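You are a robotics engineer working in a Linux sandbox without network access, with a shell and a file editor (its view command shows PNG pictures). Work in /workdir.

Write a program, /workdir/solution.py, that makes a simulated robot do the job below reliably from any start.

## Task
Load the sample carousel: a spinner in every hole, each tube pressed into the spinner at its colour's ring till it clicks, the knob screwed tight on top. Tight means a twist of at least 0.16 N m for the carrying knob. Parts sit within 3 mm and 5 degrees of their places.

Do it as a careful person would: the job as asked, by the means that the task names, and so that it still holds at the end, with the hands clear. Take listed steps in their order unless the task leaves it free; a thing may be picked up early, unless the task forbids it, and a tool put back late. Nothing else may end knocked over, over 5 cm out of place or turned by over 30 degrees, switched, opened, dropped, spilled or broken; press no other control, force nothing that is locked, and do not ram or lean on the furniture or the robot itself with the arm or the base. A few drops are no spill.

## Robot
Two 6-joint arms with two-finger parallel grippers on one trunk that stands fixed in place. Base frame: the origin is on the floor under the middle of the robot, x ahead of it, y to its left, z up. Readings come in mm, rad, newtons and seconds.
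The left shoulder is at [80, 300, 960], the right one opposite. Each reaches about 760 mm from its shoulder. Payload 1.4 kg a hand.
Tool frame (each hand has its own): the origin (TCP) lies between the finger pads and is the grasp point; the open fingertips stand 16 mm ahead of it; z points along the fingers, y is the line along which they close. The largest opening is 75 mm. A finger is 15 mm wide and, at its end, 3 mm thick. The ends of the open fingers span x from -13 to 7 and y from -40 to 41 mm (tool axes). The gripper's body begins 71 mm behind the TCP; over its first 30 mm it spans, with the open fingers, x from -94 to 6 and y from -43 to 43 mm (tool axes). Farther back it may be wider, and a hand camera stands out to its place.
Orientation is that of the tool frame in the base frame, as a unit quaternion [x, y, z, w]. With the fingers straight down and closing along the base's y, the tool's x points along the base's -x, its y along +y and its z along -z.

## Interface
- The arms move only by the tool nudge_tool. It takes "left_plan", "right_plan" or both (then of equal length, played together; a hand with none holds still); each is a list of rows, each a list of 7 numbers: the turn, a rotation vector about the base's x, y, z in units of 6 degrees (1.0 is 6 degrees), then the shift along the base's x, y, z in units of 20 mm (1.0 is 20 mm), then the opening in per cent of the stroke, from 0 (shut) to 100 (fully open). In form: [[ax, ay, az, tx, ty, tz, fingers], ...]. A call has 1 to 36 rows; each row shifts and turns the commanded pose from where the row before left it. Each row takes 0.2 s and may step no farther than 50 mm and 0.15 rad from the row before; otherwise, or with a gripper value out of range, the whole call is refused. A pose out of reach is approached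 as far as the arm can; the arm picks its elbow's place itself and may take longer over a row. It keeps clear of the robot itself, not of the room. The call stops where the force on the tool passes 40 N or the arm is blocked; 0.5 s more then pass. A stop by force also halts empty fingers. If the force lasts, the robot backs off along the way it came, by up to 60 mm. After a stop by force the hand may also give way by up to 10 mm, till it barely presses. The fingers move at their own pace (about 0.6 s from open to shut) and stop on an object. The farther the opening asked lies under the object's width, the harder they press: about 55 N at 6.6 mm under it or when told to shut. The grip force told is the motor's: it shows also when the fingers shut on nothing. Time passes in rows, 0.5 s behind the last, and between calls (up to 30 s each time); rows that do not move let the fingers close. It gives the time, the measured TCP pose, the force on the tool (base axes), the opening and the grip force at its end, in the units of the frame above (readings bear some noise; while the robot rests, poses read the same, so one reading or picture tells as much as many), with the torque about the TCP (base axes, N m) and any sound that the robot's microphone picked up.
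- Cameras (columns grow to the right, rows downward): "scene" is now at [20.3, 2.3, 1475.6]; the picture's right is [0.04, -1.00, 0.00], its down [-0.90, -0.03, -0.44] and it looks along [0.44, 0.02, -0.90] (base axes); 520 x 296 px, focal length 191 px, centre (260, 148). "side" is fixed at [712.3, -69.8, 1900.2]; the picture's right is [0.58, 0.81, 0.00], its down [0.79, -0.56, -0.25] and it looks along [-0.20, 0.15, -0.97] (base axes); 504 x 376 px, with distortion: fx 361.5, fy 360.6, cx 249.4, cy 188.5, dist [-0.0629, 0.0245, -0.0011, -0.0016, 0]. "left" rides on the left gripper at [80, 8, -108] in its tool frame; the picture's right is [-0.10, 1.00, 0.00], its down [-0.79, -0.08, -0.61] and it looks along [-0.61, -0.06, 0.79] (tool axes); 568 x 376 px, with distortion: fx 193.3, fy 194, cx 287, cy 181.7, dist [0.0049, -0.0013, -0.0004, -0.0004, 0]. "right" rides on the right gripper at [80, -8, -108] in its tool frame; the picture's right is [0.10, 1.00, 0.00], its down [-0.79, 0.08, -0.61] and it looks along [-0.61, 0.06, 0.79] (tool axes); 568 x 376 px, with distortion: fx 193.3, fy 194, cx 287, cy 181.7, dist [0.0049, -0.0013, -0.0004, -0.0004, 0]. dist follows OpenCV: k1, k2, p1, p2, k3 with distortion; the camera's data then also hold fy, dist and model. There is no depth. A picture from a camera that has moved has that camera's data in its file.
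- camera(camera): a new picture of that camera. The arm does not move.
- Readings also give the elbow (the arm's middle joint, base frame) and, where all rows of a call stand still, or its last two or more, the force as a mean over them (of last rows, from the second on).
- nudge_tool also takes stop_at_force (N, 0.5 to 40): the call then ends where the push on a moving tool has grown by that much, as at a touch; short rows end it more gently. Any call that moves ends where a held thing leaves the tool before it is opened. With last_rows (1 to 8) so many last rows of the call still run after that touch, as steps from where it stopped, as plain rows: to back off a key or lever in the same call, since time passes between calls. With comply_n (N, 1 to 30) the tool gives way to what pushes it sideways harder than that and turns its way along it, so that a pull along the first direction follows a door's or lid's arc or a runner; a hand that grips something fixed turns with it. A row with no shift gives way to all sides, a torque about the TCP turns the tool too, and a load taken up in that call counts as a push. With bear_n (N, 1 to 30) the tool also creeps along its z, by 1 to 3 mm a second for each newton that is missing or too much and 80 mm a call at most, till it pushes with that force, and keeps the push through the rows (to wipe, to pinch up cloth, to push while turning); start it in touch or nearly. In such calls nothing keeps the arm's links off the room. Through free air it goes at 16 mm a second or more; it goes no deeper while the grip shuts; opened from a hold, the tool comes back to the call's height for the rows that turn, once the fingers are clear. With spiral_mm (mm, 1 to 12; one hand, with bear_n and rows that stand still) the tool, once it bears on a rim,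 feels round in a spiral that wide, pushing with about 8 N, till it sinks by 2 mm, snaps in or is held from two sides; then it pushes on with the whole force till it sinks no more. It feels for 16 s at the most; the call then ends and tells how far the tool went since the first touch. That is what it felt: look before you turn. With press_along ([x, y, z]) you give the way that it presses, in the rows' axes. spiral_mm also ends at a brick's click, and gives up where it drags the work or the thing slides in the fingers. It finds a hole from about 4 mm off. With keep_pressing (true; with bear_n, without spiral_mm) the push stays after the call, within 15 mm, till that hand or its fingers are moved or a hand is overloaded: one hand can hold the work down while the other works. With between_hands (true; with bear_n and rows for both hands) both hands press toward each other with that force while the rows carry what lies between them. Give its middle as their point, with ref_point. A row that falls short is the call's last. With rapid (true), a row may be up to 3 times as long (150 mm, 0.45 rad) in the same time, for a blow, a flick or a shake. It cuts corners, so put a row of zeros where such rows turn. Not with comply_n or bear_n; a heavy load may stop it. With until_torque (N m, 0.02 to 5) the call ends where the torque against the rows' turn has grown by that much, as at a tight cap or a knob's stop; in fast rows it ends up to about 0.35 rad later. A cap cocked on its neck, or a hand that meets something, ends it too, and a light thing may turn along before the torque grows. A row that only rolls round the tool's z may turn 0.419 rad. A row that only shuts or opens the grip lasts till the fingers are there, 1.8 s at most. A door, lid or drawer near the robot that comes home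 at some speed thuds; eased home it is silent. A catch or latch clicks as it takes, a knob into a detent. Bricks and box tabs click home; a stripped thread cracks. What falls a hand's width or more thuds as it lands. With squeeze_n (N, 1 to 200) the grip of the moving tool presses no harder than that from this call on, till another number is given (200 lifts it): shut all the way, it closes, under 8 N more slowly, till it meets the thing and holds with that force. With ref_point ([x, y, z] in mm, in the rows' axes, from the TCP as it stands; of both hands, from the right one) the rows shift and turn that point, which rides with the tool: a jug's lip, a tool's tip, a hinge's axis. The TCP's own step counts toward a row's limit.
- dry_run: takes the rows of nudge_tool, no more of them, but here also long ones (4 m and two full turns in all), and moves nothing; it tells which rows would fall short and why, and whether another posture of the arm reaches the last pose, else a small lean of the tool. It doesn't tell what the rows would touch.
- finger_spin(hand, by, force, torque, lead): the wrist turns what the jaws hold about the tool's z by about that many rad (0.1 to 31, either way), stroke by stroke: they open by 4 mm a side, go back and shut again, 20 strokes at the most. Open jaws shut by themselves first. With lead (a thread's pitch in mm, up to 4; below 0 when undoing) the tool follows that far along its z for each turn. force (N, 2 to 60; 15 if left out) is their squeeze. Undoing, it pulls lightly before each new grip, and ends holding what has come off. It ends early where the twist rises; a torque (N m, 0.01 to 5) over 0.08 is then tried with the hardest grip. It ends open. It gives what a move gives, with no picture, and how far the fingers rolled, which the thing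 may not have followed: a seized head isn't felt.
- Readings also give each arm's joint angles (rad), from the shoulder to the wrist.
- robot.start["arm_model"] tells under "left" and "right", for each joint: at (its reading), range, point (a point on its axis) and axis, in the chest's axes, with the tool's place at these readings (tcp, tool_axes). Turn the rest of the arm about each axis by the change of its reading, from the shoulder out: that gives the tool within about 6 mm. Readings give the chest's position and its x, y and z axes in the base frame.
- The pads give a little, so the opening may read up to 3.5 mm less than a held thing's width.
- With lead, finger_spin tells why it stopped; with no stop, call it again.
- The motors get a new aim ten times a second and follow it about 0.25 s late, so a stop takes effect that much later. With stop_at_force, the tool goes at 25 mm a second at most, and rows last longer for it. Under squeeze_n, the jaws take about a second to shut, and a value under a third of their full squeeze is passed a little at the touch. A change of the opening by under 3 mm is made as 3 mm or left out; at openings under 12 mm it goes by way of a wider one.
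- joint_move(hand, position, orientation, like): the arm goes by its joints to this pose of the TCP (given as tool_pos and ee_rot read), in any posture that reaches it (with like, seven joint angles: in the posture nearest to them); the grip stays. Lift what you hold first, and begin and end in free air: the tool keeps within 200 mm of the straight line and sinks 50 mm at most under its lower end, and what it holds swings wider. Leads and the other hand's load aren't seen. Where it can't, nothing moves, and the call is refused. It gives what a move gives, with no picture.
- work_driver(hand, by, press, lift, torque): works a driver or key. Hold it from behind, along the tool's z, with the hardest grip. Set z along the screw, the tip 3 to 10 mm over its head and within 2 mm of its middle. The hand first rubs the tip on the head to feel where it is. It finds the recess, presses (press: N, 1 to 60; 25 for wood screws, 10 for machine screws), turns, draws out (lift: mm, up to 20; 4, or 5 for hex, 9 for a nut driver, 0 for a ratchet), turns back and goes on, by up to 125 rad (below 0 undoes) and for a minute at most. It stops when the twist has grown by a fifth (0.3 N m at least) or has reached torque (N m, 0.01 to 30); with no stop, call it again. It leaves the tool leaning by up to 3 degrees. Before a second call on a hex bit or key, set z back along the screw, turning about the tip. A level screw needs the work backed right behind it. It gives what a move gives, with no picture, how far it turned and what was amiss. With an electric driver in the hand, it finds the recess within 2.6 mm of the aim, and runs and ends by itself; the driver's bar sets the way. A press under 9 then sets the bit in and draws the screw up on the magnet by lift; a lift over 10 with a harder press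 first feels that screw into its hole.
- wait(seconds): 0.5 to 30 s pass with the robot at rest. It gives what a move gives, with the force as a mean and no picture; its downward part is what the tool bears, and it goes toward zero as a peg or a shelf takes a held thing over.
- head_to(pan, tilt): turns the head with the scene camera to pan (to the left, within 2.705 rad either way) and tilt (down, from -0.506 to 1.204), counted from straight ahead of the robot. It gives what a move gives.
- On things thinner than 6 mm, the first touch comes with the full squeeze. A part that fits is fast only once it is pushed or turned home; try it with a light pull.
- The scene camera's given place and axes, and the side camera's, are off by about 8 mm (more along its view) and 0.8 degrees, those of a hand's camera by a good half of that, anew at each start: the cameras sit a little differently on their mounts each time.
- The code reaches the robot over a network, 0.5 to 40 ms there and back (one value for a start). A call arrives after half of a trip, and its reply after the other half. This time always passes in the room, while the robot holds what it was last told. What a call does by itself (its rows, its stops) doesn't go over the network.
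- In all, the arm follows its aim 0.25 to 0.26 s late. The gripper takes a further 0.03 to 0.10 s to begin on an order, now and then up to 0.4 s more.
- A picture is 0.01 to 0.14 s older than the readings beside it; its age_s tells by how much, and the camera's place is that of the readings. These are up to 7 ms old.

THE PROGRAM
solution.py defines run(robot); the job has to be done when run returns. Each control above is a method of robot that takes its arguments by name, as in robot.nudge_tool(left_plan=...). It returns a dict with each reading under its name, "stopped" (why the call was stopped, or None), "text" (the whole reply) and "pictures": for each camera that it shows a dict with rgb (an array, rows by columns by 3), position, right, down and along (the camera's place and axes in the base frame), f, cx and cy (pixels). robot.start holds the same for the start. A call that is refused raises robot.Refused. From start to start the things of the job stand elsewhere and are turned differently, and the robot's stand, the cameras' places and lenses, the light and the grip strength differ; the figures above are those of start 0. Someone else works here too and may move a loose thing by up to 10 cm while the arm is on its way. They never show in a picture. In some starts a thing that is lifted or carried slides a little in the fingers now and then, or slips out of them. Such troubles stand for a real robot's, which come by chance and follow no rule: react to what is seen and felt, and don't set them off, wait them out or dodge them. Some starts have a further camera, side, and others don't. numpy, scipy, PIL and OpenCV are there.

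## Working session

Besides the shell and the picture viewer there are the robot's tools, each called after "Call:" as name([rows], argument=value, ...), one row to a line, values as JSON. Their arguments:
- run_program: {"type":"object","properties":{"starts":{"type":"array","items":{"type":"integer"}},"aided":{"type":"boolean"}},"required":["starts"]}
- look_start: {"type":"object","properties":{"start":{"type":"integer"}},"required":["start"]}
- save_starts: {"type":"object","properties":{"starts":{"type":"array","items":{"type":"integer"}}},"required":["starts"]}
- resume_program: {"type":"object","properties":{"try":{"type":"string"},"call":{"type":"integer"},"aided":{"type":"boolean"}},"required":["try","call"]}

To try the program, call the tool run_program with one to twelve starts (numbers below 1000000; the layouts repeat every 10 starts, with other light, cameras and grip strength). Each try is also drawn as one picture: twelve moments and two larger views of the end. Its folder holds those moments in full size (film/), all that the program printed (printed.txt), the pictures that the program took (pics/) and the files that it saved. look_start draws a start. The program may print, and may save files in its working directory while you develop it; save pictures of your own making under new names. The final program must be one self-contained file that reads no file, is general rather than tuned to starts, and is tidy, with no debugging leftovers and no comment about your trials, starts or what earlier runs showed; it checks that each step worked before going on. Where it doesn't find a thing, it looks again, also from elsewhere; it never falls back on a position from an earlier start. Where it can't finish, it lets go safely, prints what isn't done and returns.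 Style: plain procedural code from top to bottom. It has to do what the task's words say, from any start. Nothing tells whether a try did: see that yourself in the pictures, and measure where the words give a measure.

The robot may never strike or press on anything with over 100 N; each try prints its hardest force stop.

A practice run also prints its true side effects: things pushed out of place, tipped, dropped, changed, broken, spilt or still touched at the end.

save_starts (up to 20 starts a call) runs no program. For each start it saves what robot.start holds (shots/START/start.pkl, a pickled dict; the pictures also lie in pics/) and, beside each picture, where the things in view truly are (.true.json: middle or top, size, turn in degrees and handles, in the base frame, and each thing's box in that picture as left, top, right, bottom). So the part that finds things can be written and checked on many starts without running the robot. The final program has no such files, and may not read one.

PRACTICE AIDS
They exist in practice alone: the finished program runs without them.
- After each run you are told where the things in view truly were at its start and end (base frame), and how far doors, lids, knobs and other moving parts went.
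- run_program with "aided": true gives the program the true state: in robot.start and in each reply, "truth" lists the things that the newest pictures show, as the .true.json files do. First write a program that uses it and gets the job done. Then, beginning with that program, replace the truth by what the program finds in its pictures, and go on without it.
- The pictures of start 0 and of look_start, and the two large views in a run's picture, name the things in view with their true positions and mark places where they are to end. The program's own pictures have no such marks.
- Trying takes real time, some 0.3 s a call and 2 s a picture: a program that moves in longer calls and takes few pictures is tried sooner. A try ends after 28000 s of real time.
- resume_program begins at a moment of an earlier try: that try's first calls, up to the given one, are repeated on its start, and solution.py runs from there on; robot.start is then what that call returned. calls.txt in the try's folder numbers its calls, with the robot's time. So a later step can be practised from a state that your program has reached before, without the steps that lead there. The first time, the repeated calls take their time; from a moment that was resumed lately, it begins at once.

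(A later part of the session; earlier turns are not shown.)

```bash
cd /workdir; cat src/p3_vision.py
```

```text
# ---------------------------------------------------------------- cameras

def lens_of(picture):
    return SimpleNamespace(
        at=np.array(picture["position"], float),
        axes=nearest_rotation([picture[k] for k in ("right", "down", "along")]).T,
        focal=np.array([picture["f"], picture.get("fy", picture["f"])], float),
        centre=np.array([picture["cx"], picture["cy"]], float),
        dist=np.array(picture.get("dist", np.zeros(5)), float),
        size=np.array(picture["rgb"].shape[1::-1]))


def hand_lens(s, hand, picture, known=None):
    """A hand's camera where it truly is, with its twist per unit of each unknown."""
    arm, lens = s.arms[hand], lens_of(picture)
    x = lambda key: s.x[s.index[hand, key]]
    tcp, rot, twist = pose(s, hand, known)
    seat = rot @ arm.eye_axes
    lens.at = tcp + rot @ arm.eye + seat @ x("mount shift")
    lens.axes = seat @ turn(x("mount turn"))
    lens.focal *= 1 + x("zoom")
    lens.twist = twist.copy()
    lens.twist[:, s.index[hand, "mount shift"]] = shifts(seat.T)
    lens.twist[:, s.index[hand, "mount turn"]] = spins(seat.T, lens.at)
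    return lens


def project(lens, points):
    c = (points - lens.at) @ lens.axes
    depth = np.maximum(c[..., 2], 1.0)
    x, y = c[..., 0] / depth, c[..., 1] / depth
    k1, k2, p1, p2 = lens.dist[:4]
    x, y = np.clip(x, -2.5, 2.5), np.clip(y, -2.5, 2.5)
    r = x * x + y * y
    grow = 1 + k1 * r + k2 * r * r
    bent = np.stack([x * grow + 2 * p1 * x * y + p2 * (r + 2 * x * x),
                     y * grow + p1 * (r + 2 * y * y) + 2 * p2 * x * y], -1)
    return np.where(c[..., 2:] > 1, bent * lens.focal + lens.centre, -999.0)


def in_picture(lens, pixels, margin=3):
    return ((pixels >= margin) & (pixels <= lens.size - 1 - margin)).all(-1)


def sample(image, pixels):
    """The image at a 2-D array of pixel positions."""
    return cv2.remap(image, pixels.astype(np.float32), None, cv2.INTER_LINEAR,
                     borderMode=cv2.BORDER_REPLICATE)


# ---------------------------------------------------------------- drawing the estimate

def box_corners(low, high):
    return np.array([(x, y, z) for x in (low[0], high[0]) for y in (low[1], high[1])
                     for z in (low[2], high[2])], float)


def faces_of(corners):
    return np.unique(ConvexHull(corners).equations.round(4), axis=0)


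FINGER_FACES = faces_of(FINGER) - [0, 0, 0, 1.0]
PALM_FACES = [faces_of(box_corners((-94, -45, -90), (7, 45, -55))),
              faces_of(box_corners((-76, -31, -250), (-12, 31, -90)))]


def moved_faces(faces, origin, rot):
    normals = faces[:, :3] @ rot.T
    return np.column_stack([normals, faces[:, 3] - normals @ origin])


def draw_scene(s, known, names=None, hands=HANDS):
    """Bodies (by default all that have been found) and arms as cylinders and convex solids in the base frame."""
    rows, owners, solids = [], [], []
    for name in sorted(bodies(s)) if names is None else names:
        origin, rot, _ = pose(s, name, known)
        shape = np.array(CYLINDERS[kind_of(name)])
        rows.append(np.column_stack([origin + shape[:, :3] @ rot.T, np.tile(rot[:, 2], (len(shape), 1)),
                                     shape[:, 3] - shape[:, 2], shape[:, 4:]]))
        owners += [name] * len(shape)
        if name in BLOCKS:
            length, width, height, side, top = BLOCKS[name]
            faces = np.column_stack([np.vstack([np.eye(3), -np.eye(3)]),
                                     [-length, -width, -height, -length, -width, 0]])
            solids.append((moved_faces(faces, origin, rot), side, top))
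    for hand in hands:
        origin, rot, _ = pose(s, hand, known)
        for sign in (1, -1):
            pad = origin + rot[:, 1] * sign * s.arms[hand].opening / 2
            solids.append((moved_faces(FINGER_FACES, pad, rot * [1, sign, 1]), GRIPPER, GRIPPER))
        solids += [(moved_faces(faces, origin, rot), GRIPPER, GRIPPER) for faces in PALM_FACES]
        nodes = arm_nodes(*true_tool(s, hand)[:4])
        for a, b, (radius, colour) in zip(nodes, nodes[1:], ARM_LINKS):
            rows.append([*a, *unit(b - a), length_of(b - a), radius, *colour, *colour, 0])
            owners.append(hand)
    rows = np.vstack(rows) if rows else np.zeros((0, 15))
    return SimpleNamespace(foot=rows[:, :3], axis=rows[:, 3:6], length=rows[:, 6], radius=rows[:, 7],
                           side=rows[:, 8:11], top=rows[:, 11:14], trust=rows[:, 14],
                           owners=np.array(owners), solids=solids)


def cast(scene, eye, targets):
    """Distance to, and colour of, the first thing on each ray from the eye toward a target."""
    rays = unit(targets - eye)
    depth = np.full(len(rays), np.inf)
    colour = np.where(rays[:, 2:] < -0.2, BENCH, WALL).astype(float)
    with np.errstate(divide="ignore", invalid="ignore"):
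        if len(scene.foot):
            middle = scene.foot + scene.axis * scene.length[:, None] / 2 - eye
            bound = (middle ** 2).sum(1) - scene.radius ** 2 - scene.length ** 2 / 4
            ray, k = np.nonzero(rays @ middle.T >= np.sqrt(np.maximum(bound, 0)) - 1e9 * (bound < 0))
            off = eye - scene.foot
            height = (off * scene.axis).sum(1)
            across = off - height[:, None] * scene.axis
            along = (rays[ray] * scene.axis[k]).sum(1)
            a, b = 1 - along ** 2, (rays[ray] * across[k]).sum(1)
            root = np.sqrt(b * b - a * ((across ** 2).sum(1) - scene.radius ** 2)[k])
            low, high = -height[k] / along, (scene.length - height)[k] / along
            wall, cap = (-b - root) / a, np.minimum(low, high)
            enter = np.maximum(wall, cap)
            hit = np.nonzero((enter > 0) & (enter <= np.minimum((root - b) / a, np.maximum(low, high))))[0]
            hit = hit[np.argsort(-enter[hit])]
            depth[ray[hit]] = enter[hit]
            side = scene.side[k[hit]]
            end = np.where(along[hit, None] < 0, scene.top[k[hit]], 0.7 * side)
            colour[ray[hit]] = np.where((cap > wall)[hit, None], end, side)
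        for faces, side, top in scene.solids:
            slope = rays @ faces[:, :3].T
            reach = -(faces[:, :3] @ eye + faces[:, 3]) / slope
            entries = np.where(slope < 0, reach, -np.inf)
            enter = entries.max(1)
            hit = (enter > 0) & (enter < np.where(slope > 0, reach, np.inf).min(1)) & (enter < depth)
            depth[hit] = enter[hit]
            colour[hit] = np.where(faces[entries[hit].argmax(1), 2:3] > 0.9, top, side)
    return depth, colour


def line_points(lens, a, b, spacing):
    count = int(np.linalg.norm(b - a) * lens.focal[0] / np.linalg.norm((a + b) / 2 - lens.at) / spacing)
    count = min(max(count, 2), 40)
    return a + (b - a) * ((np.arange(count) + 0.5) / count)[:, None], np.tile(unit(b - a), (count, 1))


def outline(s, scene, lens, names, known, spacing=2.5):
    """Points on the bodies' visible edges, each with the colour step expected across it.

    Between a pale thing and the wall or a white tube, the light decides which side is the brighter.
    """
    pieces = []
    for k in np.nonzero(np.isin(scene.owners, names) & (scene.trust > 0))[0]:
        foot, axis, length, radius = scene.foot[k], scene.axis[k], scene.length[k], scene.radius[k]
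        off = lens.at - foot
        toward = off - (off @ axis) * axis
        distance = np.linalg.norm(toward)
        toward, beside = toward / distance, np.cross(axis, toward / distance)
        count = int(np.clip(2 * np.pi * radius * lens.focal[0] / np.linalg.norm(off) / spacing, 8, 120))
        angle = (np.arange(count)[:, None] + 0.5) * 2 * np.pi / count
        ring = foot + radius * (np.cos(angle) * toward + np.sin(angle) * beside)
        tangents = np.cos(angle) * beside - np.sin(angle) * toward
        lines = [(ring + length * axis, tangents)]
        if length > 1:
            lines.append((ring, tangents))
            near = min(radius / distance, 1)
            for sign in (1, -1):
                a = foot + radius * (near * toward + sign * np.sqrt(1 - near ** 2) * beside)
                lines.append(line_points(lens, a, a + length * axis, spacing))
        pieces += [(*line, scene.owners[k], scene.trust[k]) for line in lines]
    for name in set(names) & set(BLOCKS):
        origin, rot, _ = pose(s, name, known)
        length, width, height = BLOCKS[name][:3]
        corners = origin + box_corners((-length, -width, 0), (length, width, height)) @ rot.T
        pieces += [(*line_points(lens, corners[a], corners[b], 1.5 * spacing), name, 1.0)
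                   for a, b in ((0, 1), (2, 3), (4, 5), (6, 7), (1, 3), (5, 7), (1, 5), (3, 7))]
    if not pieces:
        return None
    points, tangents = (np.vstack([piece[k] for piece in pieces]) for k in (0, 1))
    owners, trust = (np.concatenate([[piece[k]] * len(piece[0]) for piece in pieces]) for k in (2, 3))
    keep = in_picture(lens, project(lens, points))
    points, tangents, owners, trust = points[keep], tangents[keep], owners[keep], trust[keep]
    distance = np.linalg.norm(points - lens.at, axis=1)
    across = unit(np.cross(points - lens.at, tangents))
    pixel = across * (distance / lens.focal[0])[:, None]
    steps = np.array([-1.2, -0.1, 0, 0.1, 1.2])[:, None, None]
    depth, colour = cast(scene, lens.at, (points + steps * pixel).reshape(-1, 3))
    depth, colour = depth.reshape(5, -1), colour.reshape(5, -1, 3)
    contrast = colour[3] - colour[1]
    size = np.linalg.norm(contrast, axis=1)
    veiled = ((colour == GRIPPER).all(2) & (depth < distance)).any(0)
    sides = colour[[1, 3]]
    either = (sides > 115).all((0, 2)) & ((sides == WALL).all(2).any(0) | (owners == "white tube"))
    keep = ((depth[2] > distance - 0.7) & ~veiled & (size > np.where(either, 1, 25))
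            & (((colour[4] - colour[0]) * contrast).sum(1) > 0.5 * size ** 2))
    contrast[either] = 25
    return SimpleNamespace(points=points[keep], across=across[keep], tangents=tangents[keep], either=either[keep],
                           contrast=contrast[keep], owners=owners[keep], trust=trust[keep])


def finger_outline(s, hand, lens, known):
    origin, rot, _ = pose(s, hand, known)
    points, tangents, across = [], [], []
    for sign in (1, -1):
        frame = rot * [1, sign, 1]
        pad = origin + frame[:, 1] * s.arms[hand].opening / 2
        for a, b, out in FINGER_OUTLINE:
            p, t = line_points(lens, pad + frame @ a, pad + frame @ b, 2.0)
            side = unit(np.cross(p - lens.at, t))
            points.append(p)
            tangents.append(t)
            across.append(side * np.sign(side @ frame @ out)[:, None])
    points = np.vstack(points)
    return SimpleNamespace(points=points, across=np.vstack(across), tangents=np.vstack(tangents),
                           contrast=np.full(points.shape, 55.0), owners=np.array([hand] * len(points)),
                           trust=np.ones(len(points)), either=np.zeros(len(points), bool))


def joined(*groups):
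    groups = [vars(g) for g in groups if g is not None and len(g.points)]
    if groups:
        return SimpleNamespace(**{key: np.concatenate([g[key] for g in groups]) for key in groups[0]})


# ---------------------------------------------------------------- fitting edges

def linearise(lens, edges):
    """Add each edge point's pixel, its normal there, and its shift per unit twist and zoom."""
    p = edges.points
    edges.pixels = project(lens, p)
    slope = np.stack([project(lens, p + 0.01 * e) - edges.pixels for e in np.eye(3)], -1) / 0.01
    along = unit(np.einsum("nij,nj->ni", slope, edges.tangents))
    normal = np.column_stack([-along[:, 1], along[:, 0]])
    edges.normals = normal * np.sign(np.einsum("ni,nij,nj->n", normal, slope, edges.across))[:, None]
    pull = np.einsum("ni,nij->nj", edges.normals, slope)
    edges.rows = np.column_stack([np.cross(p, pull), pull,
                                  ((edges.pixels - lens.centre) * edges.normals).sum(1)])


def best_shift(image, edges, chosen, reach):
    """The shift of the picture, within reach pixels, that lays the chosen edges on it best."""
    chosen = chosen[::max(1, len(chosen) // 150)]
    stride = 1 if reach < 8 else 1.5
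    steps = np.arange(-reach, reach + 0.1, stride)
    grid = np.stack(np.meshgrid(steps, steps), -1).reshape(-1, 2)
    at, normals = edges.pixels[chosen] + grid[:, None], edges.normals[chosen]
    contrast = edges.contrast[chosen]
    step = ((sample(image, at + 1.2 * normals) - sample(image, at - 1.2 * normals)) * contrast).sum(2)
    step = np.where(edges.either[chosen], np.abs(step), step)
    score = np.clip(step / (contrast ** 2).sum(1), -0.2, 0.5).mean(1)
    return grid[np.argmax(score * (1 - 0.15 * (grid ** 2).sum(1) / reach ** 2))]


def find_edges(image, edges, guess, reach):
    """How far along its normal each edge truly lies, and how clearly it shows (0 to 1)."""
    steps = np.arange(-reach - 0.75, reach + 0.76, 0.5)
    at = edges.pixels[:, None] + (guess[:, None] + steps)[..., None] * edges.normals[:, None]
    profile = np.einsum("nkc,nc->nk", sample(image, at), unit(edges.contrast))
    slope, steps = (profile[:, 3:] - profile[:, :-3]) / 1.5, steps[:-3] + 0.75
    slope[edges.either] = np.abs(slope[edges.either])
    best = np.argmax(slope * (1 - 0.4 * (steps / reach) ** 2), 1)
    row, k = np.arange(len(best)), np.clip(best, 1, len(steps) - 2)
    before, peak, after = slope[row, k - 1], slope[row, k], slope[row, k + 1]
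    fine = np.clip((before - after) / np.minimum(before - 2 * peak + after, -1e-6), -2, 2) / 4
    clear = (k == best) & (peak > 3) & (peak > 0.06 * np.linalg.norm(edges.contrast, axis=1))
    return guess + steps[k] + fine, clear * np.minimum(peak / 20, 1)


EDGE_NOISE = 1.0


def body_maps(s, hand, lens, names, known):
    """For each body, its twist against the camera, and the zoom, per unit of each unknown."""
    zoom = np.zeros(len(s.x))
    zoom[s.index[hand, "zoom"]] = 1
    return {name: np.vstack([pose(s, name, known)[2] - lens.twist, zoom]) for name in names}


def solve_edges(s, mean, firmness, maps, edges, offsets, weights, scales):
    """Move the estimate so that the edges meet their measured offsets, ignoring strays."""
    groups = {name: np.nonzero(edges.owners == name)[0] for name in maps}
    rest, step = offsets - edges.guess, np.zeros(len(s.x))
    for scale in scales:
        weight = weights / (1 + (rest / scale) ** 2) ** 2 / EDGE_NOISE ** 2
        information, pull = firmness.copy(), firmness @ (mean - s.x)
        for name, i in groups.items():
            weighted = edges.rows[i].T * weight[i]
            information += maps[name].T @ (weighted @ edges.rows[i]) @ maps[name]
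            pull += maps[name].T @ (weighted @ offsets[i])
        step = np.linalg.solve(information, pull)
        for name, i in groups.items():
            rest[i] = offsets[i] - edges.rows[i] @ (maps[name] @ step)
    s.x = s.x + step
    return information, rest


def fit_picture(s, hand, picture, names, reaches=(3, 3, 2, 1.5), offset=0):
    """Refine the estimate by one hand picture, from an offset on, seeking edges within each reach in turn.

    Returns, for each body, the share of its expected edges that were found, and their number.
    """
    image = cv2.GaussianBlur(picture["rgb"].astype(np.float32), (0, 0), 0.6)
    mean, firmness = s.x.copy(), np.linalg.inv(s.cov)
    information, cov, result, s.x = firmness, s.cov, {}, s.x + offset
    for stage, reach in enumerate(reaches):
        known = {}
        lens = hand_lens(s, hand, picture, known)
        edges = joined(outline(s, draw_scene(s, known), lens, names, known),
                       finger_outline(s, hand, lens, known) if hand in names else None)
        if edges is None:
            break
        linearise(lens, edges)
        maps = body_maps(s, hand, lens, sorted(set(edges.owners)), known)
        edges.guess = np.zeros(len(edges.points))
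        if stage < 2:
            doubt = np.zeros(len(edges.points))
            for name, m in maps.items():
                rows = edges.rows[edges.owners == name]
                doubt[edges.owners == name] = np.sqrt(((rows @ (m @ cov @ m.T)) * rows).sum(1))
            groups = {name: root_of(s, name) if stage == 0 else name for name in maps}
            groups = np.array([groups[name] for name in edges.owners])
            for group in set(groups):
                i = np.nonzero(groups == group)[0]
                wide = min(3.5 * np.percentile(doubt[i], 80), 24)
                if wide > 2.5 and len(i) >= 12:
                    edges.guess[i] = edges.normals[i] @ best_shift(image, edges, i, np.ceil(wide))
        offsets, clear = find_edges(image, edges, edges.guess, reach)
        information, rest = solve_edges(s, mean, firmness, maps, edges, offsets, clear * edges.trust,
                                        reach * np.array([1, 0.6, 0.45]))
        cov = np.linalg.inv(information)
        matched = (clear > 0) & (np.abs(rest) < 0.8)
        expected = {name: matched[(edges.owners == name) & (matched | ~edges.either)] for name in maps}
        result = {name: (found.mean(), len(found)) for name, found in expected.items() if len(found)}
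    s.cov = (cov + cov.T) / 2
    s.shown = (edges, rest, matched) if result else None  #DEV
    return result


def band_evidence(strip, step):
    """How much each place in a strip looks like the middle of a band as wide as the glass (0 to 1)."""
    channels = np.stack([strip.mean(2) / 2.5, (strip[..., 1] + strip[..., 2]) / 2 - strip[..., 0]], -1)
    middle, beside = (cv2.blur(channels, (int(width / step) | 1, 5)) for width in (2 * GLASS_RADIUS, 3))
    left, right = (middle - np.roll(beside, sign * round((GLASS_RADIUS + 1.5) / step), 1) for sign in (1, -1))
    above, below = np.maximum(np.minimum(left, right), 0), np.maximum(np.minimum(-left, -right), 0)
    clutter = cv2.dilate(np.maximum(length_of(left), length_of(right)), np.ones((1, int(6 / step) | 1)))
    teal = above[..., 1]
    return np.hypot(above[..., 0] + below[..., 0], teal) / (clutter + 1.5) * np.minimum(0.6 + teal / 6, 1)


def fit_glass(s, hand, picture, name):
    """Refine the estimate by a tube's glass, a faint teal band; tells how many mm of it were seen."""
    known, step, reach = {}, 0.25, 20
    lens = hand_lens(s, hand, picture, known)
    origin, rot, _ = pose(s, name, known)
    points = origin + np.outer(np.arange(136) + 2, rot[:, 2])
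    across = unit(np.cross(points - lens.at, rot[:, 2]))
    offsets = np.arange(-reach - 8, reach + 8.1, step)
    pixels = project(lens, points[:, None] + offsets[:, None] * across[:, None])
    visible = (in_picture(lens, pixels[:, len(offsets) // 2], 6)
               & (cast(draw_scene(s, known), lens.at, points)[0] > length_of(points - lens.at) - 4))
    if visible.sum() < 25:
        return 0
    evidence = band_evidence(sample(picture["rgb"].astype(np.float32), pixels), step) * visible[:, None]
    edges = SimpleNamespace(points=points[4::8], across=across[4::8], tangents=np.tile(rot[:, 2], (17, 1)),
                            owners=np.array([name] * 17), guess=np.zeros(17))
    linearise(lens, edges)
    scale = (np.diff(pixels[4::8], axis=1)[:, len(offsets) // 2] * edges.normals).sum(1) / step
    maps = body_maps(s, hand, lens, [name], known)
    ends = np.nonzero(visible[4::8])[0][[0, -1]]
    moves = edges.rows[ends] @ maps[name] / scale[ends, None]
    lines = np.column_stack(combinations(*[np.arange(-reach, reach + 0.1, 0.5)] * 2))
    surprise = (lines @ np.linalg.inv(moves @ s.cov @ moves.T + 0.1 * np.eye(2)) * lines).sum(1)
    share = np.clip((np.arange(17) - ends[0]) / (ends[1] - ends[0]), 0, 1)
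    columns = np.round((lines[:, :1] + np.diff(lines) * share - offsets[0]) / step).astype(int)
    evidence = evidence.reshape(17, 8, -1).mean(1)
    best = columns[np.argmax(evidence[np.arange(17), columns].sum(1) - 0.5 * np.log1p(surprise / 2))]
    window = best[:, None] + np.arange(-5, 6)
    near = evidence[np.arange(17)[:, None], window]
    weights = np.maximum(near - 0.6 * near.max(1, keepdims=True), 0) + 1e-9
    found = (weights * offsets[window]).sum(1) / weights.sum(1) * scale
    clear = near.max(1) * (near.max(1) > 0.12)
    edges.guess = offsets[best] * scale
    if clear.sum() > 1.2:
        information, rest = solve_edges(s, s.x.copy(), np.linalg.inv(s.cov), maps, edges, found, 16 * clear,
                                        [1.5, 0.8, 0.6, 0.6])
        s.cov = np.linalg.inv(information)
        s.glass = evidence, offsets, found / scale, clear, rest  #DEV
        return 8 * int(((clear > 0) & (np.abs(rest) < 0.6)).sum())
    return 0
```

```bash
cd /workdir; cat src/p4_motion.py src/p5_search.py
```

```text
# ---------------------------------------------------------------- keeping clear

class Setback(Exception):
    """A step did not work as planned."""


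def hand_balls(s, hand, opening, loaded):
    """Balls in the tool frame that fill a hand and, if loaded, the part that it holds."""
    finger = FINGER_BALLS + [0, opening / 2, 0, 0]
    balls = [finger, finger * [1, -1, 1, 1], BODY_BALLS,
             [CAMERA_BALL * [1, np.sign(s.arms[hand].eye[1]), 1, 1]]]
    tcp, rot = true_tool(s, hand)[:2]
    for name in carried_by(s, hand) if loaded else []:
        origin, axes, _ = pose(s, name)
        for low, high, radius in CYLINDERS_FOR_CLEARANCE[kind_of(name)]:
            for height in np.arange(low + min(radius, 5), high, 12):
                balls.append([[*(origin + height * axes[:, 2] - tcp) @ rot, radius]])
    return np.vstack(balls)


def arm_balls(s, hand, q, balls):
    """The centres and radii of the balls that fill a whole arm, at each row of joint angles."""
    tcp, rot, axes, points, _ = true_tool(s, hand, np.atleast_2d(q))
    start, end = arm_nodes(tcp, rot, axes, points)[:, ARM_BALLS[:, :2].T.astype(int)].swapaxes(0, 1)
    centres = [tcp[:, None] + balls[:, :3] @ rot.swapaxes(1, 2), start + ARM_BALLS[:, 2:3] * (end - start)]
    return np.concatenate(centres, 1), np.concatenate([balls[:, 3], ARM_BALLS[:, 3]])


def arm_gap(s, hand, q, postures=None):
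    """The room to spare between the arms at each row of joint angles, up to 40; links need more of it than hands.

    The other arm counts where it is, or else in each of the given postures.
    """
    sides = []
    for which, angles in ((hand, q), (other(hand), s.arms[other(hand)].q if postures is None else postures)):
        centres, radii = arm_balls(s, which, np.array(angles), hand_balls(s, which, s.arms[which].opening, True))
        radii[-len(ARM_BALLS):] += 6
        sides += [centres.reshape(-1, 3), np.tile(radii + 14, len(centres))]
    gaps = (cdist(sides[0], sides[2]) - sides[3]).min(1) - sides[1]
    return np.minimum(gaps.reshape(len(np.atleast_2d(q)), -1).min(1), 40)


def trunk_of(s, hand):
    """The robot's own body, as padded cylinders and boxes."""
    return SimpleNamespace(
        cylinders=[[0, 0, 700, *UP, 850, 55, 0], [*s.arms[hand].points[0] + [10, 0, -50], *UP, 100, 25, 35]],
        boxes=[(np.array([62.0, 0.0, 832.0]), np.eye(3), np.array([122.0, 428.0, 35.0]))], walls=[])


def obstacles(s, hand, ignore=()):
    """What an arm has to keep clear of besides the other arm: its trunk, the bench, and what stands there."""
    known, things = {}, trunk_of(s, hand)
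    things.walls += [[*UP, -pose(s, "bench")[0][2]], *s.walls]
    for name in sorted(bodies(s) - set(ignore)):
        origin, rot, _ = pose(s, name, known)
        if name in BLOCKS:
            half = np.array(BLOCKS[name][:3]) * [1, 1, 0.5]
            if name == "tube rack" and not s.parts.keys() & TUBES:
                half += [10, 10, 75]
            things.boxes.append((origin + half * UP, rot, half))
        elif root_of(s, name) not in HANDS:
            things.cylinders += [[*origin + low * rot[:, 2], *rot[:, 2], high - low, radius, 0]
                                 for low, high, radius in CYLINDERS_FOR_CLEARANCE[kind_of(name)]]
    return things


def outside(excess):
    """The signed distance to a solid, from how far a point lies beyond it along each of its axes."""
    return (np.sqrt(sum(np.maximum(e, 0) ** 2 for e in excess))
            + np.minimum(np.max(excess, axis=0), 0))


def clearance(s, hand, q, balls, things):
    """The least gap between the arm and the obstacles at each row of joint angles, up to 40."""
    centres, radii = arm_balls(s, hand, q, balls)
    gaps = np.full(centres.shape[:2], 40.0)
    for *normal, offset in things.walls:
        gaps = np.minimum(gaps, centres @ normal + offset - radii)
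    for middle, rot, half in things.boxes:
        excess = np.abs((centres - middle) @ rot) - half
        gaps = np.minimum(gaps, outside(np.moveaxis(excess, 2, 0)) - radii)
    low, high = centres.min((0, 1)) - 90, centres.max((0, 1)) + 90
    centres = centres.astype(np.float32)
    for row in np.array(things.cylinders, np.float32):
        axis, (length, radius, pad) = row[3:6], row[6:]
        middle, extent = row[:3] + axis * length / 2, np.abs(axis) * length / 2 + radius + pad
        if (middle + extent > low).all() and (middle - extent < high).all():
            off = centres - middle
            along = off @ axis
            across = np.sqrt(np.maximum(np.einsum("nki,nki->nk", off, off) - along ** 2, 0))
            gaps = np.minimum(gaps, outside([across - radius, np.abs(along) - length / 2]) - pad - radii)
    return gaps.min(1)


def effort(a, b):
    """About how far the hand and the arm travel between two postures, in mm."""
    return length_of((b - a) * [550, 500, 400, 240, 200, 130])


def between(a, b, step):
    return np.linspace(a, b, int(effort(a, b) / step) + 2)[1:]


def route(s, hand, goal):
    """Postures that lead to the goal through free air, by a raised or drawn-in way if need be."""
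    arm, things = s.arms[hand], obstacles(s, hand)
    balls = hand_balls(s, hand, max(arm.opening, arm.order), True)
    ends = np.array([arm.q, goal])
    gaps = lambda q: np.column_stack([clearance(s, hand, q, balls, things), arm_gap(s, hand, q)])
    end_gaps = gaps(ends)
    if end_gaps[1].min() < -3:
        raise Setback(f"the {hand} arm's goal is blocked")
    tcps, rots = true_tool(s, hand, ends)[:2]
    rise, back, tilt = combinations([0, 30, 60, 100, 150, 220], [0, 50, 120, 200], [0, 0.3])
    stops = []
    for end, tcp, rot in zip(ends, tcps, rots):
        outward = unit((tcp - arm.points[0]) * [1, 1, 0])
        q = joints_for(s, hand, tcp + np.outer(rise, UP) - np.outer(back, outward),
                       turn(np.outer(tilt, np.cross(outward, UP))) @ rot)[1:]
        q = q[room_of(arm, q) > 0.05]
        stops.append([end, *q[gaps(q).min(1) > 15]] if len(q) else [end])
    ways = sorted(([ends[0], a, b, goal] for a in stops[0] for b in stops[1]),
                  key=lambda way: sum(effort(a, b) for a, b in zip(way, way[1:])))
    shortfalls = {}

    def shortfall(a, b):
        key = a.tobytes() + b.tobytes()
        if key not in shortfalls:
            q = between(a, b, 14)
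            away = length_of(true_tool(s, hand, q)[0][:, None] - tcps)
            needed = np.minimum((end_gaps - 2 + 0.25 * np.maximum(away - 15, 0)[..., None]).min(1), 25)
            shortfalls[key] = (needed - gaps(q)).max()
        return shortfalls[key]

    for allowed in (0, 8):
        for way in ways[:400]:
            if all(shortfall(way[k], way[k + 1]) <= allowed for k in (0, 2, 1)):
                return np.vstack([between(a, b, 36) for a, b in zip(way, way[1:]) if effort(a, b) > 0.1]
                                 or [goal[None]])
    raise Setback(f"no free way for the {hand} arm")


# ---------------------------------------------------------------- moving

def spaced(arm, a, b):
    """Postures that lead from a to b in steps short enough for the rows of a call."""
    tcp, rot = forward(arm, np.array([a, b]))[:2]
    count = int(max(length_of(tcp[1] - tcp[0]) / 45, length_of(turn_between(*rot)) / 0.135)) + 1
    stops = np.linspace(a, b, count + 1)
    return [b] if count == 1 else [q for pair in zip(stops, stops[1:]) for q in spaced(arm, *pair)]


def send(s, hand, aims, orders=None, **options):
    """Play joint commands, with an opening for each, as the rows of as few calls as possible."""
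    arm = s.arms[hand]
    orders = [arm.order] * len(aims) if orders is None else orders
    path, openings = [arm.aim], []
    for aim, order in zip(aims, orders):
        steps = spaced(arm, path[-1], aim)
        path += steps
        openings += [np.clip(order / OPEN * 100, 0, 100)] * len(steps)
    tcp, rot = forward(arm, np.array(path))[:2]
    rows = np.column_stack([turn_between(rot[:-1], rot[1:]) / (6 * DEG), np.diff(tcp, axis=0) / 20,
                            openings]).round(6)
    arm.aim, arm.order = path[-1], orders[-1]
    for part in np.array_split(rows, -(-len(rows) // 36)):
        try:
            reply = s.robot.nudge_tool(**{hand + "_plan": part.tolist()}, **options)
        except s.robot.Refused as refusal:
            retake_command(s, hand)
            raise Setback(f"a move of the {hand} arm was refused: {refusal}") from None
        take_readings(s, reply)
        arm.calls += 1
        if reply["stopped"] or "out of reach" in reply["text"]:
            retake_command(s, hand)
            if reply["stopped"] or "meet the other arm" in reply["text"]:
                raise Setback(f"the {hand} arm stopped: {reply['stopped'] or 'the other arm was in its way'}")
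            return


def retake_command(s, hand):
    """Set an arm's command anew, to where the arm is: stops shift it, and the rows' errors add up."""
    arm = s.arms[hand]
    arm.aim = np.clip(arm.q + lag_at(arm, arm.q).mean(0), arm.low - 0.05, arm.high - 0.02)
    tcp, rot = forward(arm, arm.aim)[:2]
    try:
        take_readings(s, s.robot.joint_move(hand=hand, position=tcp.tolist(), like=np.insert(arm.aim, 2, 0).tolist(),
                                            orientation=Rotation.from_matrix(rot).as_quat().tolist()))
        arm.calls = 0
    except s.robot.Refused as refusal:  #DEV
        note("REFUSED", refusal)  #DEV
        arm.calls = np.inf  #DEV
    except s.robot.Refused:
        arm.calls = np.inf


def lag_at(arm, q):
    """How far each joint's command has to run ahead of it, down and up its range, in a posture."""
    reach = length_of((forward(arm, q)[0] - arm.points[0])[:2])
    return arm.lag + LAG_GROWTH * (reach / 400 - 1.05) + arm.local_lag * np.exp(-(effort(arm.q, q) / 150) ** 2)


def commands_along(arm, path):
    """Commands that lead the joints along a path, each running ahead of its joint by the friction."""
    aims, lag, at, way = [], arm.aim - arm.q, arm.q, np.zeros(6, int)
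    for q in path:
        way = np.where(np.abs(q - at) > 0.04 * DEG, np.sign(q - at), way).astype(int)
        lag = np.where(way != 0, lag_at(arm, q)[(way + 1) // 2, range(6)], lag)
        at = np.where(np.abs(q - at) > 0.04 * DEG, q, at)
        aims.append(at + lag)
    return np.array(aims), way


def follow(s, hand, path, free=True, ease=0.8, learn=True):
    """Move along a path of postures, and at its end ease the commands' lead by a share.

    What the joints fall short by corrects the friction that is reckoned with nearby, and in free
    air also everywhere. A move through free air backs off if it ends in a touch.
    """
    arm, start = s.arms[hand], s.arms[hand].q
    aims, way = commands_along(arm, path)
    taken_up = start + 0.85 * (aims[0] - path[0]) + 0.15 * (arm.aim - start)
    rest = np.where(way != 0, (1 - ease) * aims[-1] + ease * (path[-1] + lag_at(arm, path[-1]).mean(0)), aims[-1])
    arm.local_lag = arm.local_lag * np.exp(-(effort(start, path[-1]) / 150) ** 2)
    send(s, hand, [taken_up, *aims, *[aims[-1]] * 3, rest])
    note("follow", hand, "n", len(path), "move", (path[-1] - start) / DEG, "miss", (arm.q - path[-1]) / DEG,  #DEV
         "mm", forward(arm, arm.q)[0] - forward(arm, path[-1])[0])  #DEV
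    miss = length_of(forward(arm, arm.q)[0] - forward(arm, path[-1])[0])
    if free and (length_of(s.now[hand + "_ft_force"]) > 14 or miss > 28):
        back = np.vstack([start, path[:effort(arm.q, path).argmin()]])[::-1]
        send(s, hand, back[:np.argmax(np.r_[effort(arm.q, back) > 50, True]) + 1])
        raise Setback(f"the {hand} hand met something")
    if learn and 0 < arm.calls < np.inf:
        side, short = ((way + 1) // 2, range(6)), np.clip(path[-1] - arm.q, -DEG, DEG) * (way != 0)
        arm.local_lag[side] = np.clip(arm.local_lag[side] + np.multiply([0.2, 0.55, 0.3, 0.3, 0.2, 0.2], short), -DEG, DEG)
        if free and arm.q[2] > 52 * DEG:
            arm.lag[side] += 0.25 * short
            arm.lag = np.clip(arm.lag, LAG - 0.6 * np.abs(LAG), LAG + 0.6 * np.abs(LAG))


def line(s, hand, tcp, rot, step):
    """The postures along a straight line from where the tool truly is to a pose."""
    here, axes = true_tool(s, hand)[:2]
    rotation = turn_between(axes, rot)
    count = int(max(length_of(tcp - here), 200 * length_of(rotation)) / step) + 1
    share = np.linspace(0, 1, count + 1)[1:, None]
    path = joints_for(s, hand, here + share * (tcp - here), turn(share * rotation) @ axes)
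    if room_of(s.arms[hand], path).min() < -0.05:
        raise Setback(f"a pose is out of the {hand} arm's reach")
    return path


def glide(s, hand, tcp, rot=None, step=12, free=True):
    follow(s, hand, line(s, hand, tcp, true_tool(s, hand)[1] if rot is None else rot, step), free)


def rise(s, hand, height):
    """Lift a hand straight up by as much of a height as its arm reaches."""
    tcp, rot = true_tool(s, hand)[:2]
    path = joints_for(s, hand, tcp + np.outer(np.linspace(0, height, int(height / 8) + 2)[1:], UP), rot)
    follow(s, hand, path[:max(np.cumprod(room_of(s.arms[hand], path) > -0.05).sum(), 1)], free=False)


def travel(s, hand, goal):
    """Go to a posture through free air."""
    arm = s.arms[hand]
    for _ in range(2):
        if arm.calls > 8:
            retake_command(s, hand)
        follow(s, hand, route(s, hand, goal))
        if effort(arm.q, goal) < 45:
            return
    raise Setback(f"the {hand} arm fell short of its goal")


def set_fingers(s, hand, opening, squeeze=None):
    arm = s.arms[hand]
    options = {} if squeeze is None else {"squeeze_n": squeeze}
    if squeeze is not None or abs(arm.order - opening) > 1 or abs(arm.opening - opening) > 3:
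        send(s, hand, [arm.aim] * 4, [opening] * 4, **options)


# ---------------------------------------------------------------- searching a picture

CELL = 4.0
# The height of the plane in which a body is sought, its radius, and the turns that are tried.
SOUGHT = {"carousel": (PLATE_Z, 104, np.arange(0, 360, 9) * DEG),
          "spinner rack": (55, 112, np.arange(0, 180, 9) * DEG),
          "tube rack": (60, 106, np.arange(0, 180, 9) * DEG),
          "knob": (22, 24, [0.0])}


def put(s, name, xy, yaw, spread=(12, 12, 0.1)):
    """Say that a stand, or a part, stands on the bench."""
    if name in STANDS:
        reset(s, name, [*xy, yaw], spread)
        s.found.add(name)
    else:
        seat_part(s, name, "bench", [*xy, 0], [*spread[:2], 0.2, 0.004, 0.004])


def plane_grid(centre, half):
    steps = np.arange(-int(half / CELL), int(half / CELL) + 1) * CELL
    return centre + np.stack([*np.meshgrid(steps, steps), np.zeros((len(steps),) * 2)], -1)


def likeness(s, lens, image, name, centre, reach, yaws):
    """The places within reach of a centre that look most like a body: score, x, y and turn."""
    height, radius, _ = SOUGHT[kind_of(name)]
    trial = copy_of(s)
    centre = np.array([*centre[:2], pose(s, "bench")[0][2] + height])
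    patch, area = plane_grid(centre, radius + 24), plane_grid(centre, radius + 24 + reach)
    pixels = project(lens, area)
    blur = max(0.6 * length_of(centre - lens.at) / lens.focal[0] / CELL, 0.7)
    view = sample(image, pixels)
    view = cv2.GaussianBlur(cv2.medianBlur(view, 5) if name == "tube rack" else view, (0, 0), 0.7)
    margin = len(patch) // 2
    inside = in_picture(lens, pixels)[margin:-margin, margin:-margin]
    scores = []
    for yaw in yaws:
        put(trial, name, centre[:2], yaw)
        names = [name] if name == "tube rack" else carried_by(trial, name)
        depth, colour = cast(draw_scene(trial, {}, names, ()), lens.at, patch.reshape(-1, 3))
        drawn = cv2.GaussianBlur(colour.reshape(patch.shape).astype(np.float32), (0, 0), blur)
        mask = cv2.dilate(np.isfinite(depth).reshape(patch.shape[:2]).astype(np.float32),
                          cv2.getStructuringElement(cv2.MORPH_ELLIPSE, (9, 9)))
        scores.append(correlation(view, drawn, mask, 0.2 if name == "tube rack" else 2) * inside)
    best, which = np.max(scores, 0), np.argmax(scores, 0)
    peaks = np.argwhere((best == cv2.dilate(best, np.ones((11, 11)))) & (best > 0))
    return sorted(((best[i, j], *area[i + margin, j + margin, :2], yaws[which[i, j]]) for i, j in peaks),
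                  reverse=True)


def features(rgb, strongest=2):
    """Colours as brightness and hue, with a limit to the hue's strength."""
    grey = rgb.mean(-1, keepdims=True)
    hue = 1.2 * (rgb - grey) / (grey + 40)
    hue /= np.maximum(length_of(hue) / strongest, 1)[..., None]
    return np.concatenate([np.sqrt(grey / 255), hue], -1).astype(np.float32)


def correlation(view, drawn, mask, strongest):
    """How well a masked drawing agrees with each place in a view, in brightness and in hue."""
    def summed(values, weights):
        return cv2.matchTemplate(values, weights, cv2.TM_CCORR)

    view, drawn, mask = features(view, strongest), features(drawn, strongest), mask / mask.sum()
    mean = (drawn * mask[..., None]).sum((0, 1))
    means = np.stack([summed(view[..., c], mask) for c in range(4)], -1)
    spread = summed((view ** 2).sum(2), mask) - (means ** 2).sum(2)
    own = (mask[..., None] * (drawn - mean) ** 2).sum()
    agreed = summed(view, mask[..., None] * (drawn - mean)) / np.sqrt((np.maximum(spread, 0) + 0.05 * own) * own)
    return agreed - length_of(means[..., 1:] - mean[1:])


def search(s, lens, picture, name, centre, reach):
    """The likeliest places of a body in a picture, best first: score, x, y and turn."""
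    image, yaws = picture["rgb"].astype(np.float32), SOUGHT[kind_of(name)][2]
    places = []
    for _, x, y, yaw in likeness(s, lens, image, name, centre, reach, yaws)[:4]:
        finer = yaw + np.arange(-3, 4) * 3 * DEG if len(yaws) > 1 else yaws
        places += likeness(s, lens, image, name, [x, y], 20, finer)[:1]
    return sorted(places, reverse=True)
```

```bash
cd /workdir; cat src/p6_look.py
```

```text
# ---------------------------------------------------------------- looking

def photograph(s, camera):
    picture = s.robot.camera(camera=camera)["pictures"][camera]
    snapshot(s, camera)  #DEV
    return picture


def shown(result, names):
    """The share of the bodies' expected edges that a fit found, and how many it expected."""
    shares, counts = np.array([result.get(name, (0, 0)) for name in names], float).T
    return shares @ counts / max(counts.sum(), 1), counts.sum()


def absent(s, result, root):
    share, count = shown(result, carried_by(s, root))
    return share < 0.25 and count > 45


def look(s, hand, names=None):
    """Refine the estimate by a hand's picture; tells for each body how much of it was seen.

    A stand, or a part on the bench, that fails to show where it should is left out, and doubted
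    unless it is an empty rack.
    """
    picture, names = photograph(s, hand), sorted(bodies(s)) if names is None else names
    before = s.x.copy(), s.cov.copy()
    result = fit_picture(s, hand, picture, names)
    roots = {root: shown(result, carried_by(s, root)) for root in {root_of(s, n) for n in names} - set(HANDS)}
    missing = {root for root in roots if absent(s, result, root)}
    s.doubted |= {root for root in missing if root not in BLOCKS or carried_by(s, root) != [root]}
    s.doubted -= {root for root, (share, count) in roots.items() if share > 0.5 and count > 45}
    if missing:
        s.x, s.cov = before
        result.update(fit_picture(s, hand, picture, [name for name in names if root_of(s, name) not in missing]))
    for name in TUBES:
        if name in s.parts and s.parts[name].on in HANDS:
            result["glass"] = 1.0, fit_glass(s, hand, picture, name)
    note("look", hand, brief(result), "ROOTS", brief(roots), "MISSING %s" % missing if missing else "")  #DEV
    return result


def expect(s, hand, name):
    """Look, and make sure that a body, or the stand that carries it, has not been moved."""
    root = root_of(s, name)
    if absent(s, look(s, hand), root):
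        s.doubted.add(root)
        raise Setback(f"the {root} is not where it was")


def viewpoint(s, hand, target, sights, distances, dips, earlier=(), busy=None, ignore=()):
    """A free posture from which a hand's camera sees the sights round a target, from another side than earlier.

    busy lists postures of the other arm that have to stay free as well.
    """
    arm = s.arms[hand]
    azimuth, distance, dip, aside, lower = combinations(
        np.arange(-180, 180, 10) * DEG, distances, dips, [-0.55, -0.3, 0, 0.3, 0.55], [-0.15, 0, 0.2])
    eyes = target - distance[:, None] * (np.cos(dip)[:, None] * level(azimuth) - np.outer(np.sin(dip), UP))
    rot = tool_axes(azimuth + aside, 70 * DEG - dip + lower)
    q = inverse(arm, eyes - rot @ arm.eye, rot)
    room = room_of(arm, q)
    cost = (3 * np.log(distance) + effort(arm.q, q) / 1500 + 0.7 * np.abs(aside) + np.abs(lower)
            + 2 * np.abs(dip - dips[0]) + 3 * np.maximum(0.4 - room, 0)
            + 4 * (np.cos(np.subtract.outer(azimuth, earlier)) ** 2).max(1, initial=0)
            + 3 * (np.cos(np.subtract.outer(azimuth, earlier)) > 0.98).sum(1))
    order = np.argsort(cost)
    order = order[room[order] > 0.12][:6000]
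    balls, things = hand_balls(s, hand, OPEN, True), obstacles(s, hand)
    scene, own = draw_scene(s, {}, sorted(bodies(s) - set(ignore)), [other(hand)]), draw_scene(s, {}, [], [hand])
    tcp, axes = true_tool(s, hand)[:2]
    eye, best = tcp + axes @ arm.eye, (np.inf, None)
    for batch in np.array_split(order, len(order) // 80 + 1):
        if not len(batch) or cost[batch[0]] > best[0]:
            break
        batch = batch[clearance(s, hand, q[batch], balls, things) > 25]
        for k in batch[arm_gap(s, hand, q[batch], busy) > 22] if len(batch) else []:
            rays = sights - eyes[k]
            depth = np.minimum(cast(scene, eyes[k], sights)[0], cast(own, eye, eye + rays @ rot[k] @ axes.T)[0])
            seen = rays @ rot[k] @ arm.eye_axes
            beyond = (np.abs(seen[:, :2]) > 0.85 * arm.half_view * seen[:, 2:]).any(1)
            best = min(best, (cost[k] + 10 * np.mean(beyond | (depth < length_of(rays) - 6)), k))
    if best[1] is None:
        raise Setback(f"no place for the {hand} camera")
    k = best[1]
    note("view", hand, "az", azimuth[k] / DEG, "dist", distance[k], "dip", dip[k] / DEG, "aside", aside[k], "hidden", (best[0] - cost[k]) / 10)  #DEV
    return joints_for(s, hand, eyes[k] - rot[k] @ arm.eye, rot[k]), azimuth[k]


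def nearest_yaw(s, name, yaw):
    """Of the turns at which a body's shape looks as it does at yaw, the one nearest to its estimate."""
    period, known = len(SOUGHT[kind_of(name)][2]) * 9 * DEG, yaw_of(s, name) if name in STANDS else 0
    return known + (yaw - known + period / 2) % period - period / 2


def adopt(s, hand, picture, name, place):
    """Move the estimate so that a body lies where a search of a hand's picture found it."""
    height, radius, yaws = SOUGHT[kind_of(name)]
    origin, yaw = point_on(s, name), nearest_yaw(s, name, place[3])
    marks = np.repeat(level(np.arange(4) * np.pi / 2) * radius * (len(yaws) > 1) + height * UP, 2, 0)
    seen = project(hand_lens(s, hand, picture), [*place[1:3], origin[2]] + marks @ turn(yaw * UP).T)
    mean, firmness = s.x.copy(), np.linalg.inv(s.cov)
    for _ in range(3):
        known = {}
        lens = hand_lens(s, hand, picture, known)
        origin, rot, _ = pose(s, name, known)
        edges = SimpleNamespace(points=origin + marks @ rot.T, across=np.tile(lens.axes.T[:2], (4, 1)),
                                tangents=np.tile(lens.axes.T[1::-1], (4, 1)),
                                owners=np.array([name] * 8), guess=np.zeros(8))
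        linearise(lens, edges)
        offsets = ((seen - edges.pixels) * edges.normals).sum(1)
        information, _ = solve_edges(s, mean, firmness, body_maps(s, hand, lens, [name], known), edges,
                                     offsets, np.full(8, 0.1), [1e4])
    s.cov = np.linalg.inv(information)


def recognise(s, hand, picture, name, reach):
    """Search a hand's picture for a body near its estimate, and keep the find if its edges fit.

    The fit begins from several pitches of the camera, as a single view tells that poorly.
    """
    names, lens = carried_by(s, name), hand_lens(s, hand, picture)
    pitch = unit(np.cross(lens.axes[:, 2], UP)) @ lens.twist[:3]
    for place in search(s, lens, picture, name, point_on(s, name), reach)[:3]:
        found, fits = copy_of(s), []
        adopt(found, hand, picture, name, place)
        for spreads in (0, -2.5, 2.5):
            trial, offset = copy_of(found), spreads * found.cov @ pitch / np.sqrt(pitch @ found.cov @ pitch)
            fits.append((*shown(fit_picture(trial, hand, picture, names, (6, 4, 3, 2, 1.5), offset), names), trial))
        share, count, trial = max(fits, key=lambda fit: fit[0])
        note("recognise", hand, name, np.array(place), "shares", np.array([fit[0] for fit in fits]), "of", count)  #DEV
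        if place[0] > 0.3 and share > 0.5 and count > 20:
            s.x, s.cov = trial.x, trial.cov
            return True
    return False


def top_points(s, name):
    height, radius, _ = SOUGHT[kind_of(name)]
    origin, rot, _ = pose(s, name)
    points = level(np.arange(8) * np.pi / 4) * radius * [1, 1 if name == "carousel" else 0.5, 0] + (height + 8) * UP
    if name == "tube rack":
        points = np.vstack([points, 0.7 * points * [1, 1, 0] + (RACK_FLOOR + COLLAR_TOP) * UP])
    return origin + points @ rot.T


def inspect(s, hand, name, earlier, reach=90):
    """Look at a body from above, from a side not among the earlier ones; gives the picture if it is there."""
    sights = top_points(s, name)
    set_fingers(s, hand, OPEN)
    goal, azimuth = viewpoint(s, hand, sights.mean(0), sights, [270, 320, 380, 450, 550],
                              np.array([48, 38, 28, 18]) * DEG, earlier, ignore=carried_by(s, name))
    earlier.append(azimuth)
    travel(s, hand, goal)
    picture = photograph(s, hand)
    return picture if recognise(s, hand, picture, name, reach) else None


def in_sight(s, name):
    """Whether either hand's camera shows a part where it is thought to be."""
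    seen = [shown(look(s, hand), [name]) for hand in HANDS]
    note("SEATED", name, np.array(seen).ravel(), s.x[s.index[name]] / [1, 1, 1, DEG, DEG])  #DEV
    return any(share > 0.4 and share * count > 14 for share, count in seen)


def seen_from_around(s, name):
    """Whether a part shows where it is thought to be, from where the cameras are or from two more sides."""
    earlier = []
    while not in_sight(s, name):
        if len(earlier) == 2:
            return False
        top = point_on(s, name, max(high for _, high, _ in CYLINDERS_FOR_CLEARANCE[kind_of(name)]) - 15)
        hand = nearer_hand(s, top)
        fold(s, other(hand))
        set_fingers(s, hand, OPEN)
        goal, azimuth = viewpoint(s, hand, top, top + np.outer([-12, 0, 12], UP), [190, 225, 270, 320, 390],
                                  np.array([22, 14, 30, 38, 46]) * DEG, earlier, ignore=[name])
        earlier.append(azimuth)
        travel(s, hand, goal)
    return True


def nearer_hand(s, point):
    return min(HANDS, key=lambda hand: length_of(point - s.arms[hand].points[1]))


def folded(swing):
    """The posture of an arm drawn in beside the trunk, turned outward by swing."""
    return np.array([-swing, -0.7, 2.15, 1.05, np.pi / 2, 0])


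def fold(s, hand, swing=0.0, busy=()):
    """Fold an arm, turned as much farther out as the other arm needs, now and in its busy postures."""
    goals = np.array([folded(swing + more) for more in (0, 0.4, 0.8, 1.2, 1.6)])
    gaps = arm_gap(s, hand, goals, [s.arms[other(hand)].q, *busy])
    goal = goals[np.argmax(np.minimum(gaps, 25))]
    if effort(s.arms[hand].q, goal) > 30:
        travel(s, hand, goal)


def make_room(s, hand, postures):
    """Fold the other arm away if it stands near any of these postures of a hand."""
    if arm_gap(s, hand, postures).min() < 20:
        fold(s, other(hand), busy=postures)


def go_first(s, hand, goal):
    """Travel to a posture; the other arm gives way."""
    way = np.linspace(s.arms[hand].q, goal, 5)[1:]
    make_room(s, hand, way)
    try:
        route(s, hand, goal)
    except Setback:
        fold(s, other(hand), 0.4, way)
    travel(s, hand, goal)


def turn_head(s, point):
    off = point - s.head
    tilt = min(np.arctan2(-off[2], length_of(off[:2])), 1.2)
    take_readings(s, s.robot.head_to(pan=float(bearing(off)), tilt=float(tilt)))


# ---------------------------------------------------------------- the survey

FAIR_SCORE = {"carousel": 0.55, "spinner rack": 0.6, "tube rack": 0.52, "knob": 0.7}


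def ranked(s, name, places):
    """The distinct ones among a body's places, best first; one that has just been checked in vain counts for less."""
    failed = [xy for key, xy in s.tried if key == ("sought", name)]
    places = sorted(((score - 0.25 * sum(length_of(xy - [x, y]) < 40 for xy in failed), x, y, yaw)
                     for score, x, y, yaw in places), reverse=True)
    return [a for k, a in enumerate(places) if all(length_of(np.subtract(a, b)[1:3]) > 40 for b in places[:k])]


def overview(s, names):
    """Places where each of these bodies seems to be, seen by the head and then by the hands, with the arms folded."""
    found, places, unsure = {name: [] for name in names}, {}, names
    for swing in (0.0, 0.9, 1.7, -0.7):
        for hand in HANDS:
            fold(s, hand, swing)
        turn_head(s, s.middle)
        for camera in ("scene", *HANDS):
            picture = photograph(s, camera)
            lens = hand_lens(s, camera, picture) if camera in HANDS else lens_of(picture)
            for name in unsure:
                found[name] += search(s, lens, picture, name, s.middle, 500)
                places[name] = ranked(s, name, found[name])
                note("overview", camera, name, np.array(places[name][:2]).ravel())  #DEV
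            unsure = [name for name in names if not places[name] or places[name][0][0] < FAIR_SCORE[kind_of(name)]]
            if not unsure:
                return places
    return places


def confirm(s, name, places):
    """Check the places of a body with a hand's camera till it is found; gives two views of it."""
    for score, x, y, yaw in places[:3]:
        put(s, name, [x, y], nearest_yaw(s, name, yaw))
        hand, earlier, views = nearer_hand(s, point_on(s, name)), [], []
        fold(s, other(hand))
        with suppress(Setback):
            for _ in range(7 if score > 0.9 * FAIR_SCORE[kind_of(name)] else 3):
                picture = inspect(s, hand, name, earlier)
                if picture:
                    views.append((copy_of(s), hand, picture))
                if len(views) == 2:
                    return views
        s.tried.append((("sought", name), np.array([x, y])))
    raise Setback(f"the {name} was not found")


def collar_misfit(s, hand, picture, name, doubt):
    """How unlike each colour a tube's collar looks, within doubt of its estimate, and how much of it shows."""
    lens, centre = hand_lens(s, hand, picture), point_on(s, name, COLLAR_FOOT + 8)
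    points = centre + np.column_stack(combinations(*[np.linspace(-doubt, doubt, 5)] * 2, [-2, 2]))
    pixels, depth = project(lens, points), cast(draw_scene(s, {}), lens.at, points)[0]
    clear = in_picture(lens, pixels) & (depth > length_of(points - lens.at) - 20)
    shades = features(np.multiply.outer([0.5, 0.62, 0.78, 1.0], np.array(list(COLOURS.values()), float)))
    seen = features(sample(picture["rgb"].astype(np.float32), pixels[None])[0])
    return np.percentile(length_of(seen[:, None, None] - shades).min(1), 15, axis=0), clear.mean()


def rack_tube(s, name, slot):
    seat_part(s, name, "tube rack", [*SLOTS[slot], RACK_FLOOR + 30], [0.4, 0.4, 0.1, 0.016, 0.016], pivot=30, slot=slot)


def sort_tubes(s, views):
    """Tell by their collars' colours which tube stands in which slot of the rack."""
    misfit = np.zeros((8, 8))
    for view, hand, picture in views:
        for slot, name in enumerate(TUBES):
            rack_tube(view, name, slot)
        for slot, name in enumerate(TUBES):
            unlike, clear = collar_misfit(view, hand, picture, name, 6)
            misfit[slot] += clear ** 3 * unlike
    for slot, colour in zip(*linear_sum_assignment(misfit)):
        rack_tube(s, TUBES[colour], slot)
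        note("slot", slot, TUBES[colour], misfit[slot, colour], np.sort(misfit[slot])[:3])  #DEV


def lift_hands(s):
    """Raise the hands over whatever may stand on the bench, and see where their fingers are."""
    for hand, arm in s.arms.items():
        follow(s, hand, between(arm.q, arm.q - [0, 0.4, 0, 0, 0, 0], 25), free=False)
        look(s, hand, [hand])
    s.middle = 540 * level(np.array(s.now["head pan, tilt"][0])) + BENCH_Z * UP


def survey(s):
    """Find the carousel, the racks with their parts, and the knob."""
    s.parts = {name: part for name, part in s.parts.items() if name not in TUBES}
    for name, slot in zip(SPINNERS, SLOTS):
        seat_part(s, name, "spinner rack", [*slot, RACK_FLOOR + 20], [0.4, 0.4, 0.1, 0.01, 0.01], pivot=20)
    places = overview(s, STANDS + ("knob",))
    for name, found in places.items():
        if not found:
            raise Setback(f"the {name} was not found")
        put(s, name, found[0][1:3], found[0][3])
    s.middle = point_on(s, "carousel")
    back = unit(np.cross(point_on(s, "spinner rack") - point_on(s, "tube rack"), UP))
    back *= np.sign(back @ s.middle)
    s.walls = [[*-back, back @ s.middle + 150]]
    for hand in HANDS:
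        look(s, hand, [hand])
    confirm(s, "carousel", places["carousel"])
    hand, earlier = other(nearer_hand(s, s.middle)), []
    fold(s, other(hand))
    any(inspect(s, hand, "carousel", earlier) for _ in range(3))
    sort_tubes(s, confirm(s, "tube rack", places["tube rack"]))
    look(s, nearer_hand(s, point_on(s, "tube rack")))
    for name in ("spinner rack", "knob"):
        confirm(s, name, places[name])
```

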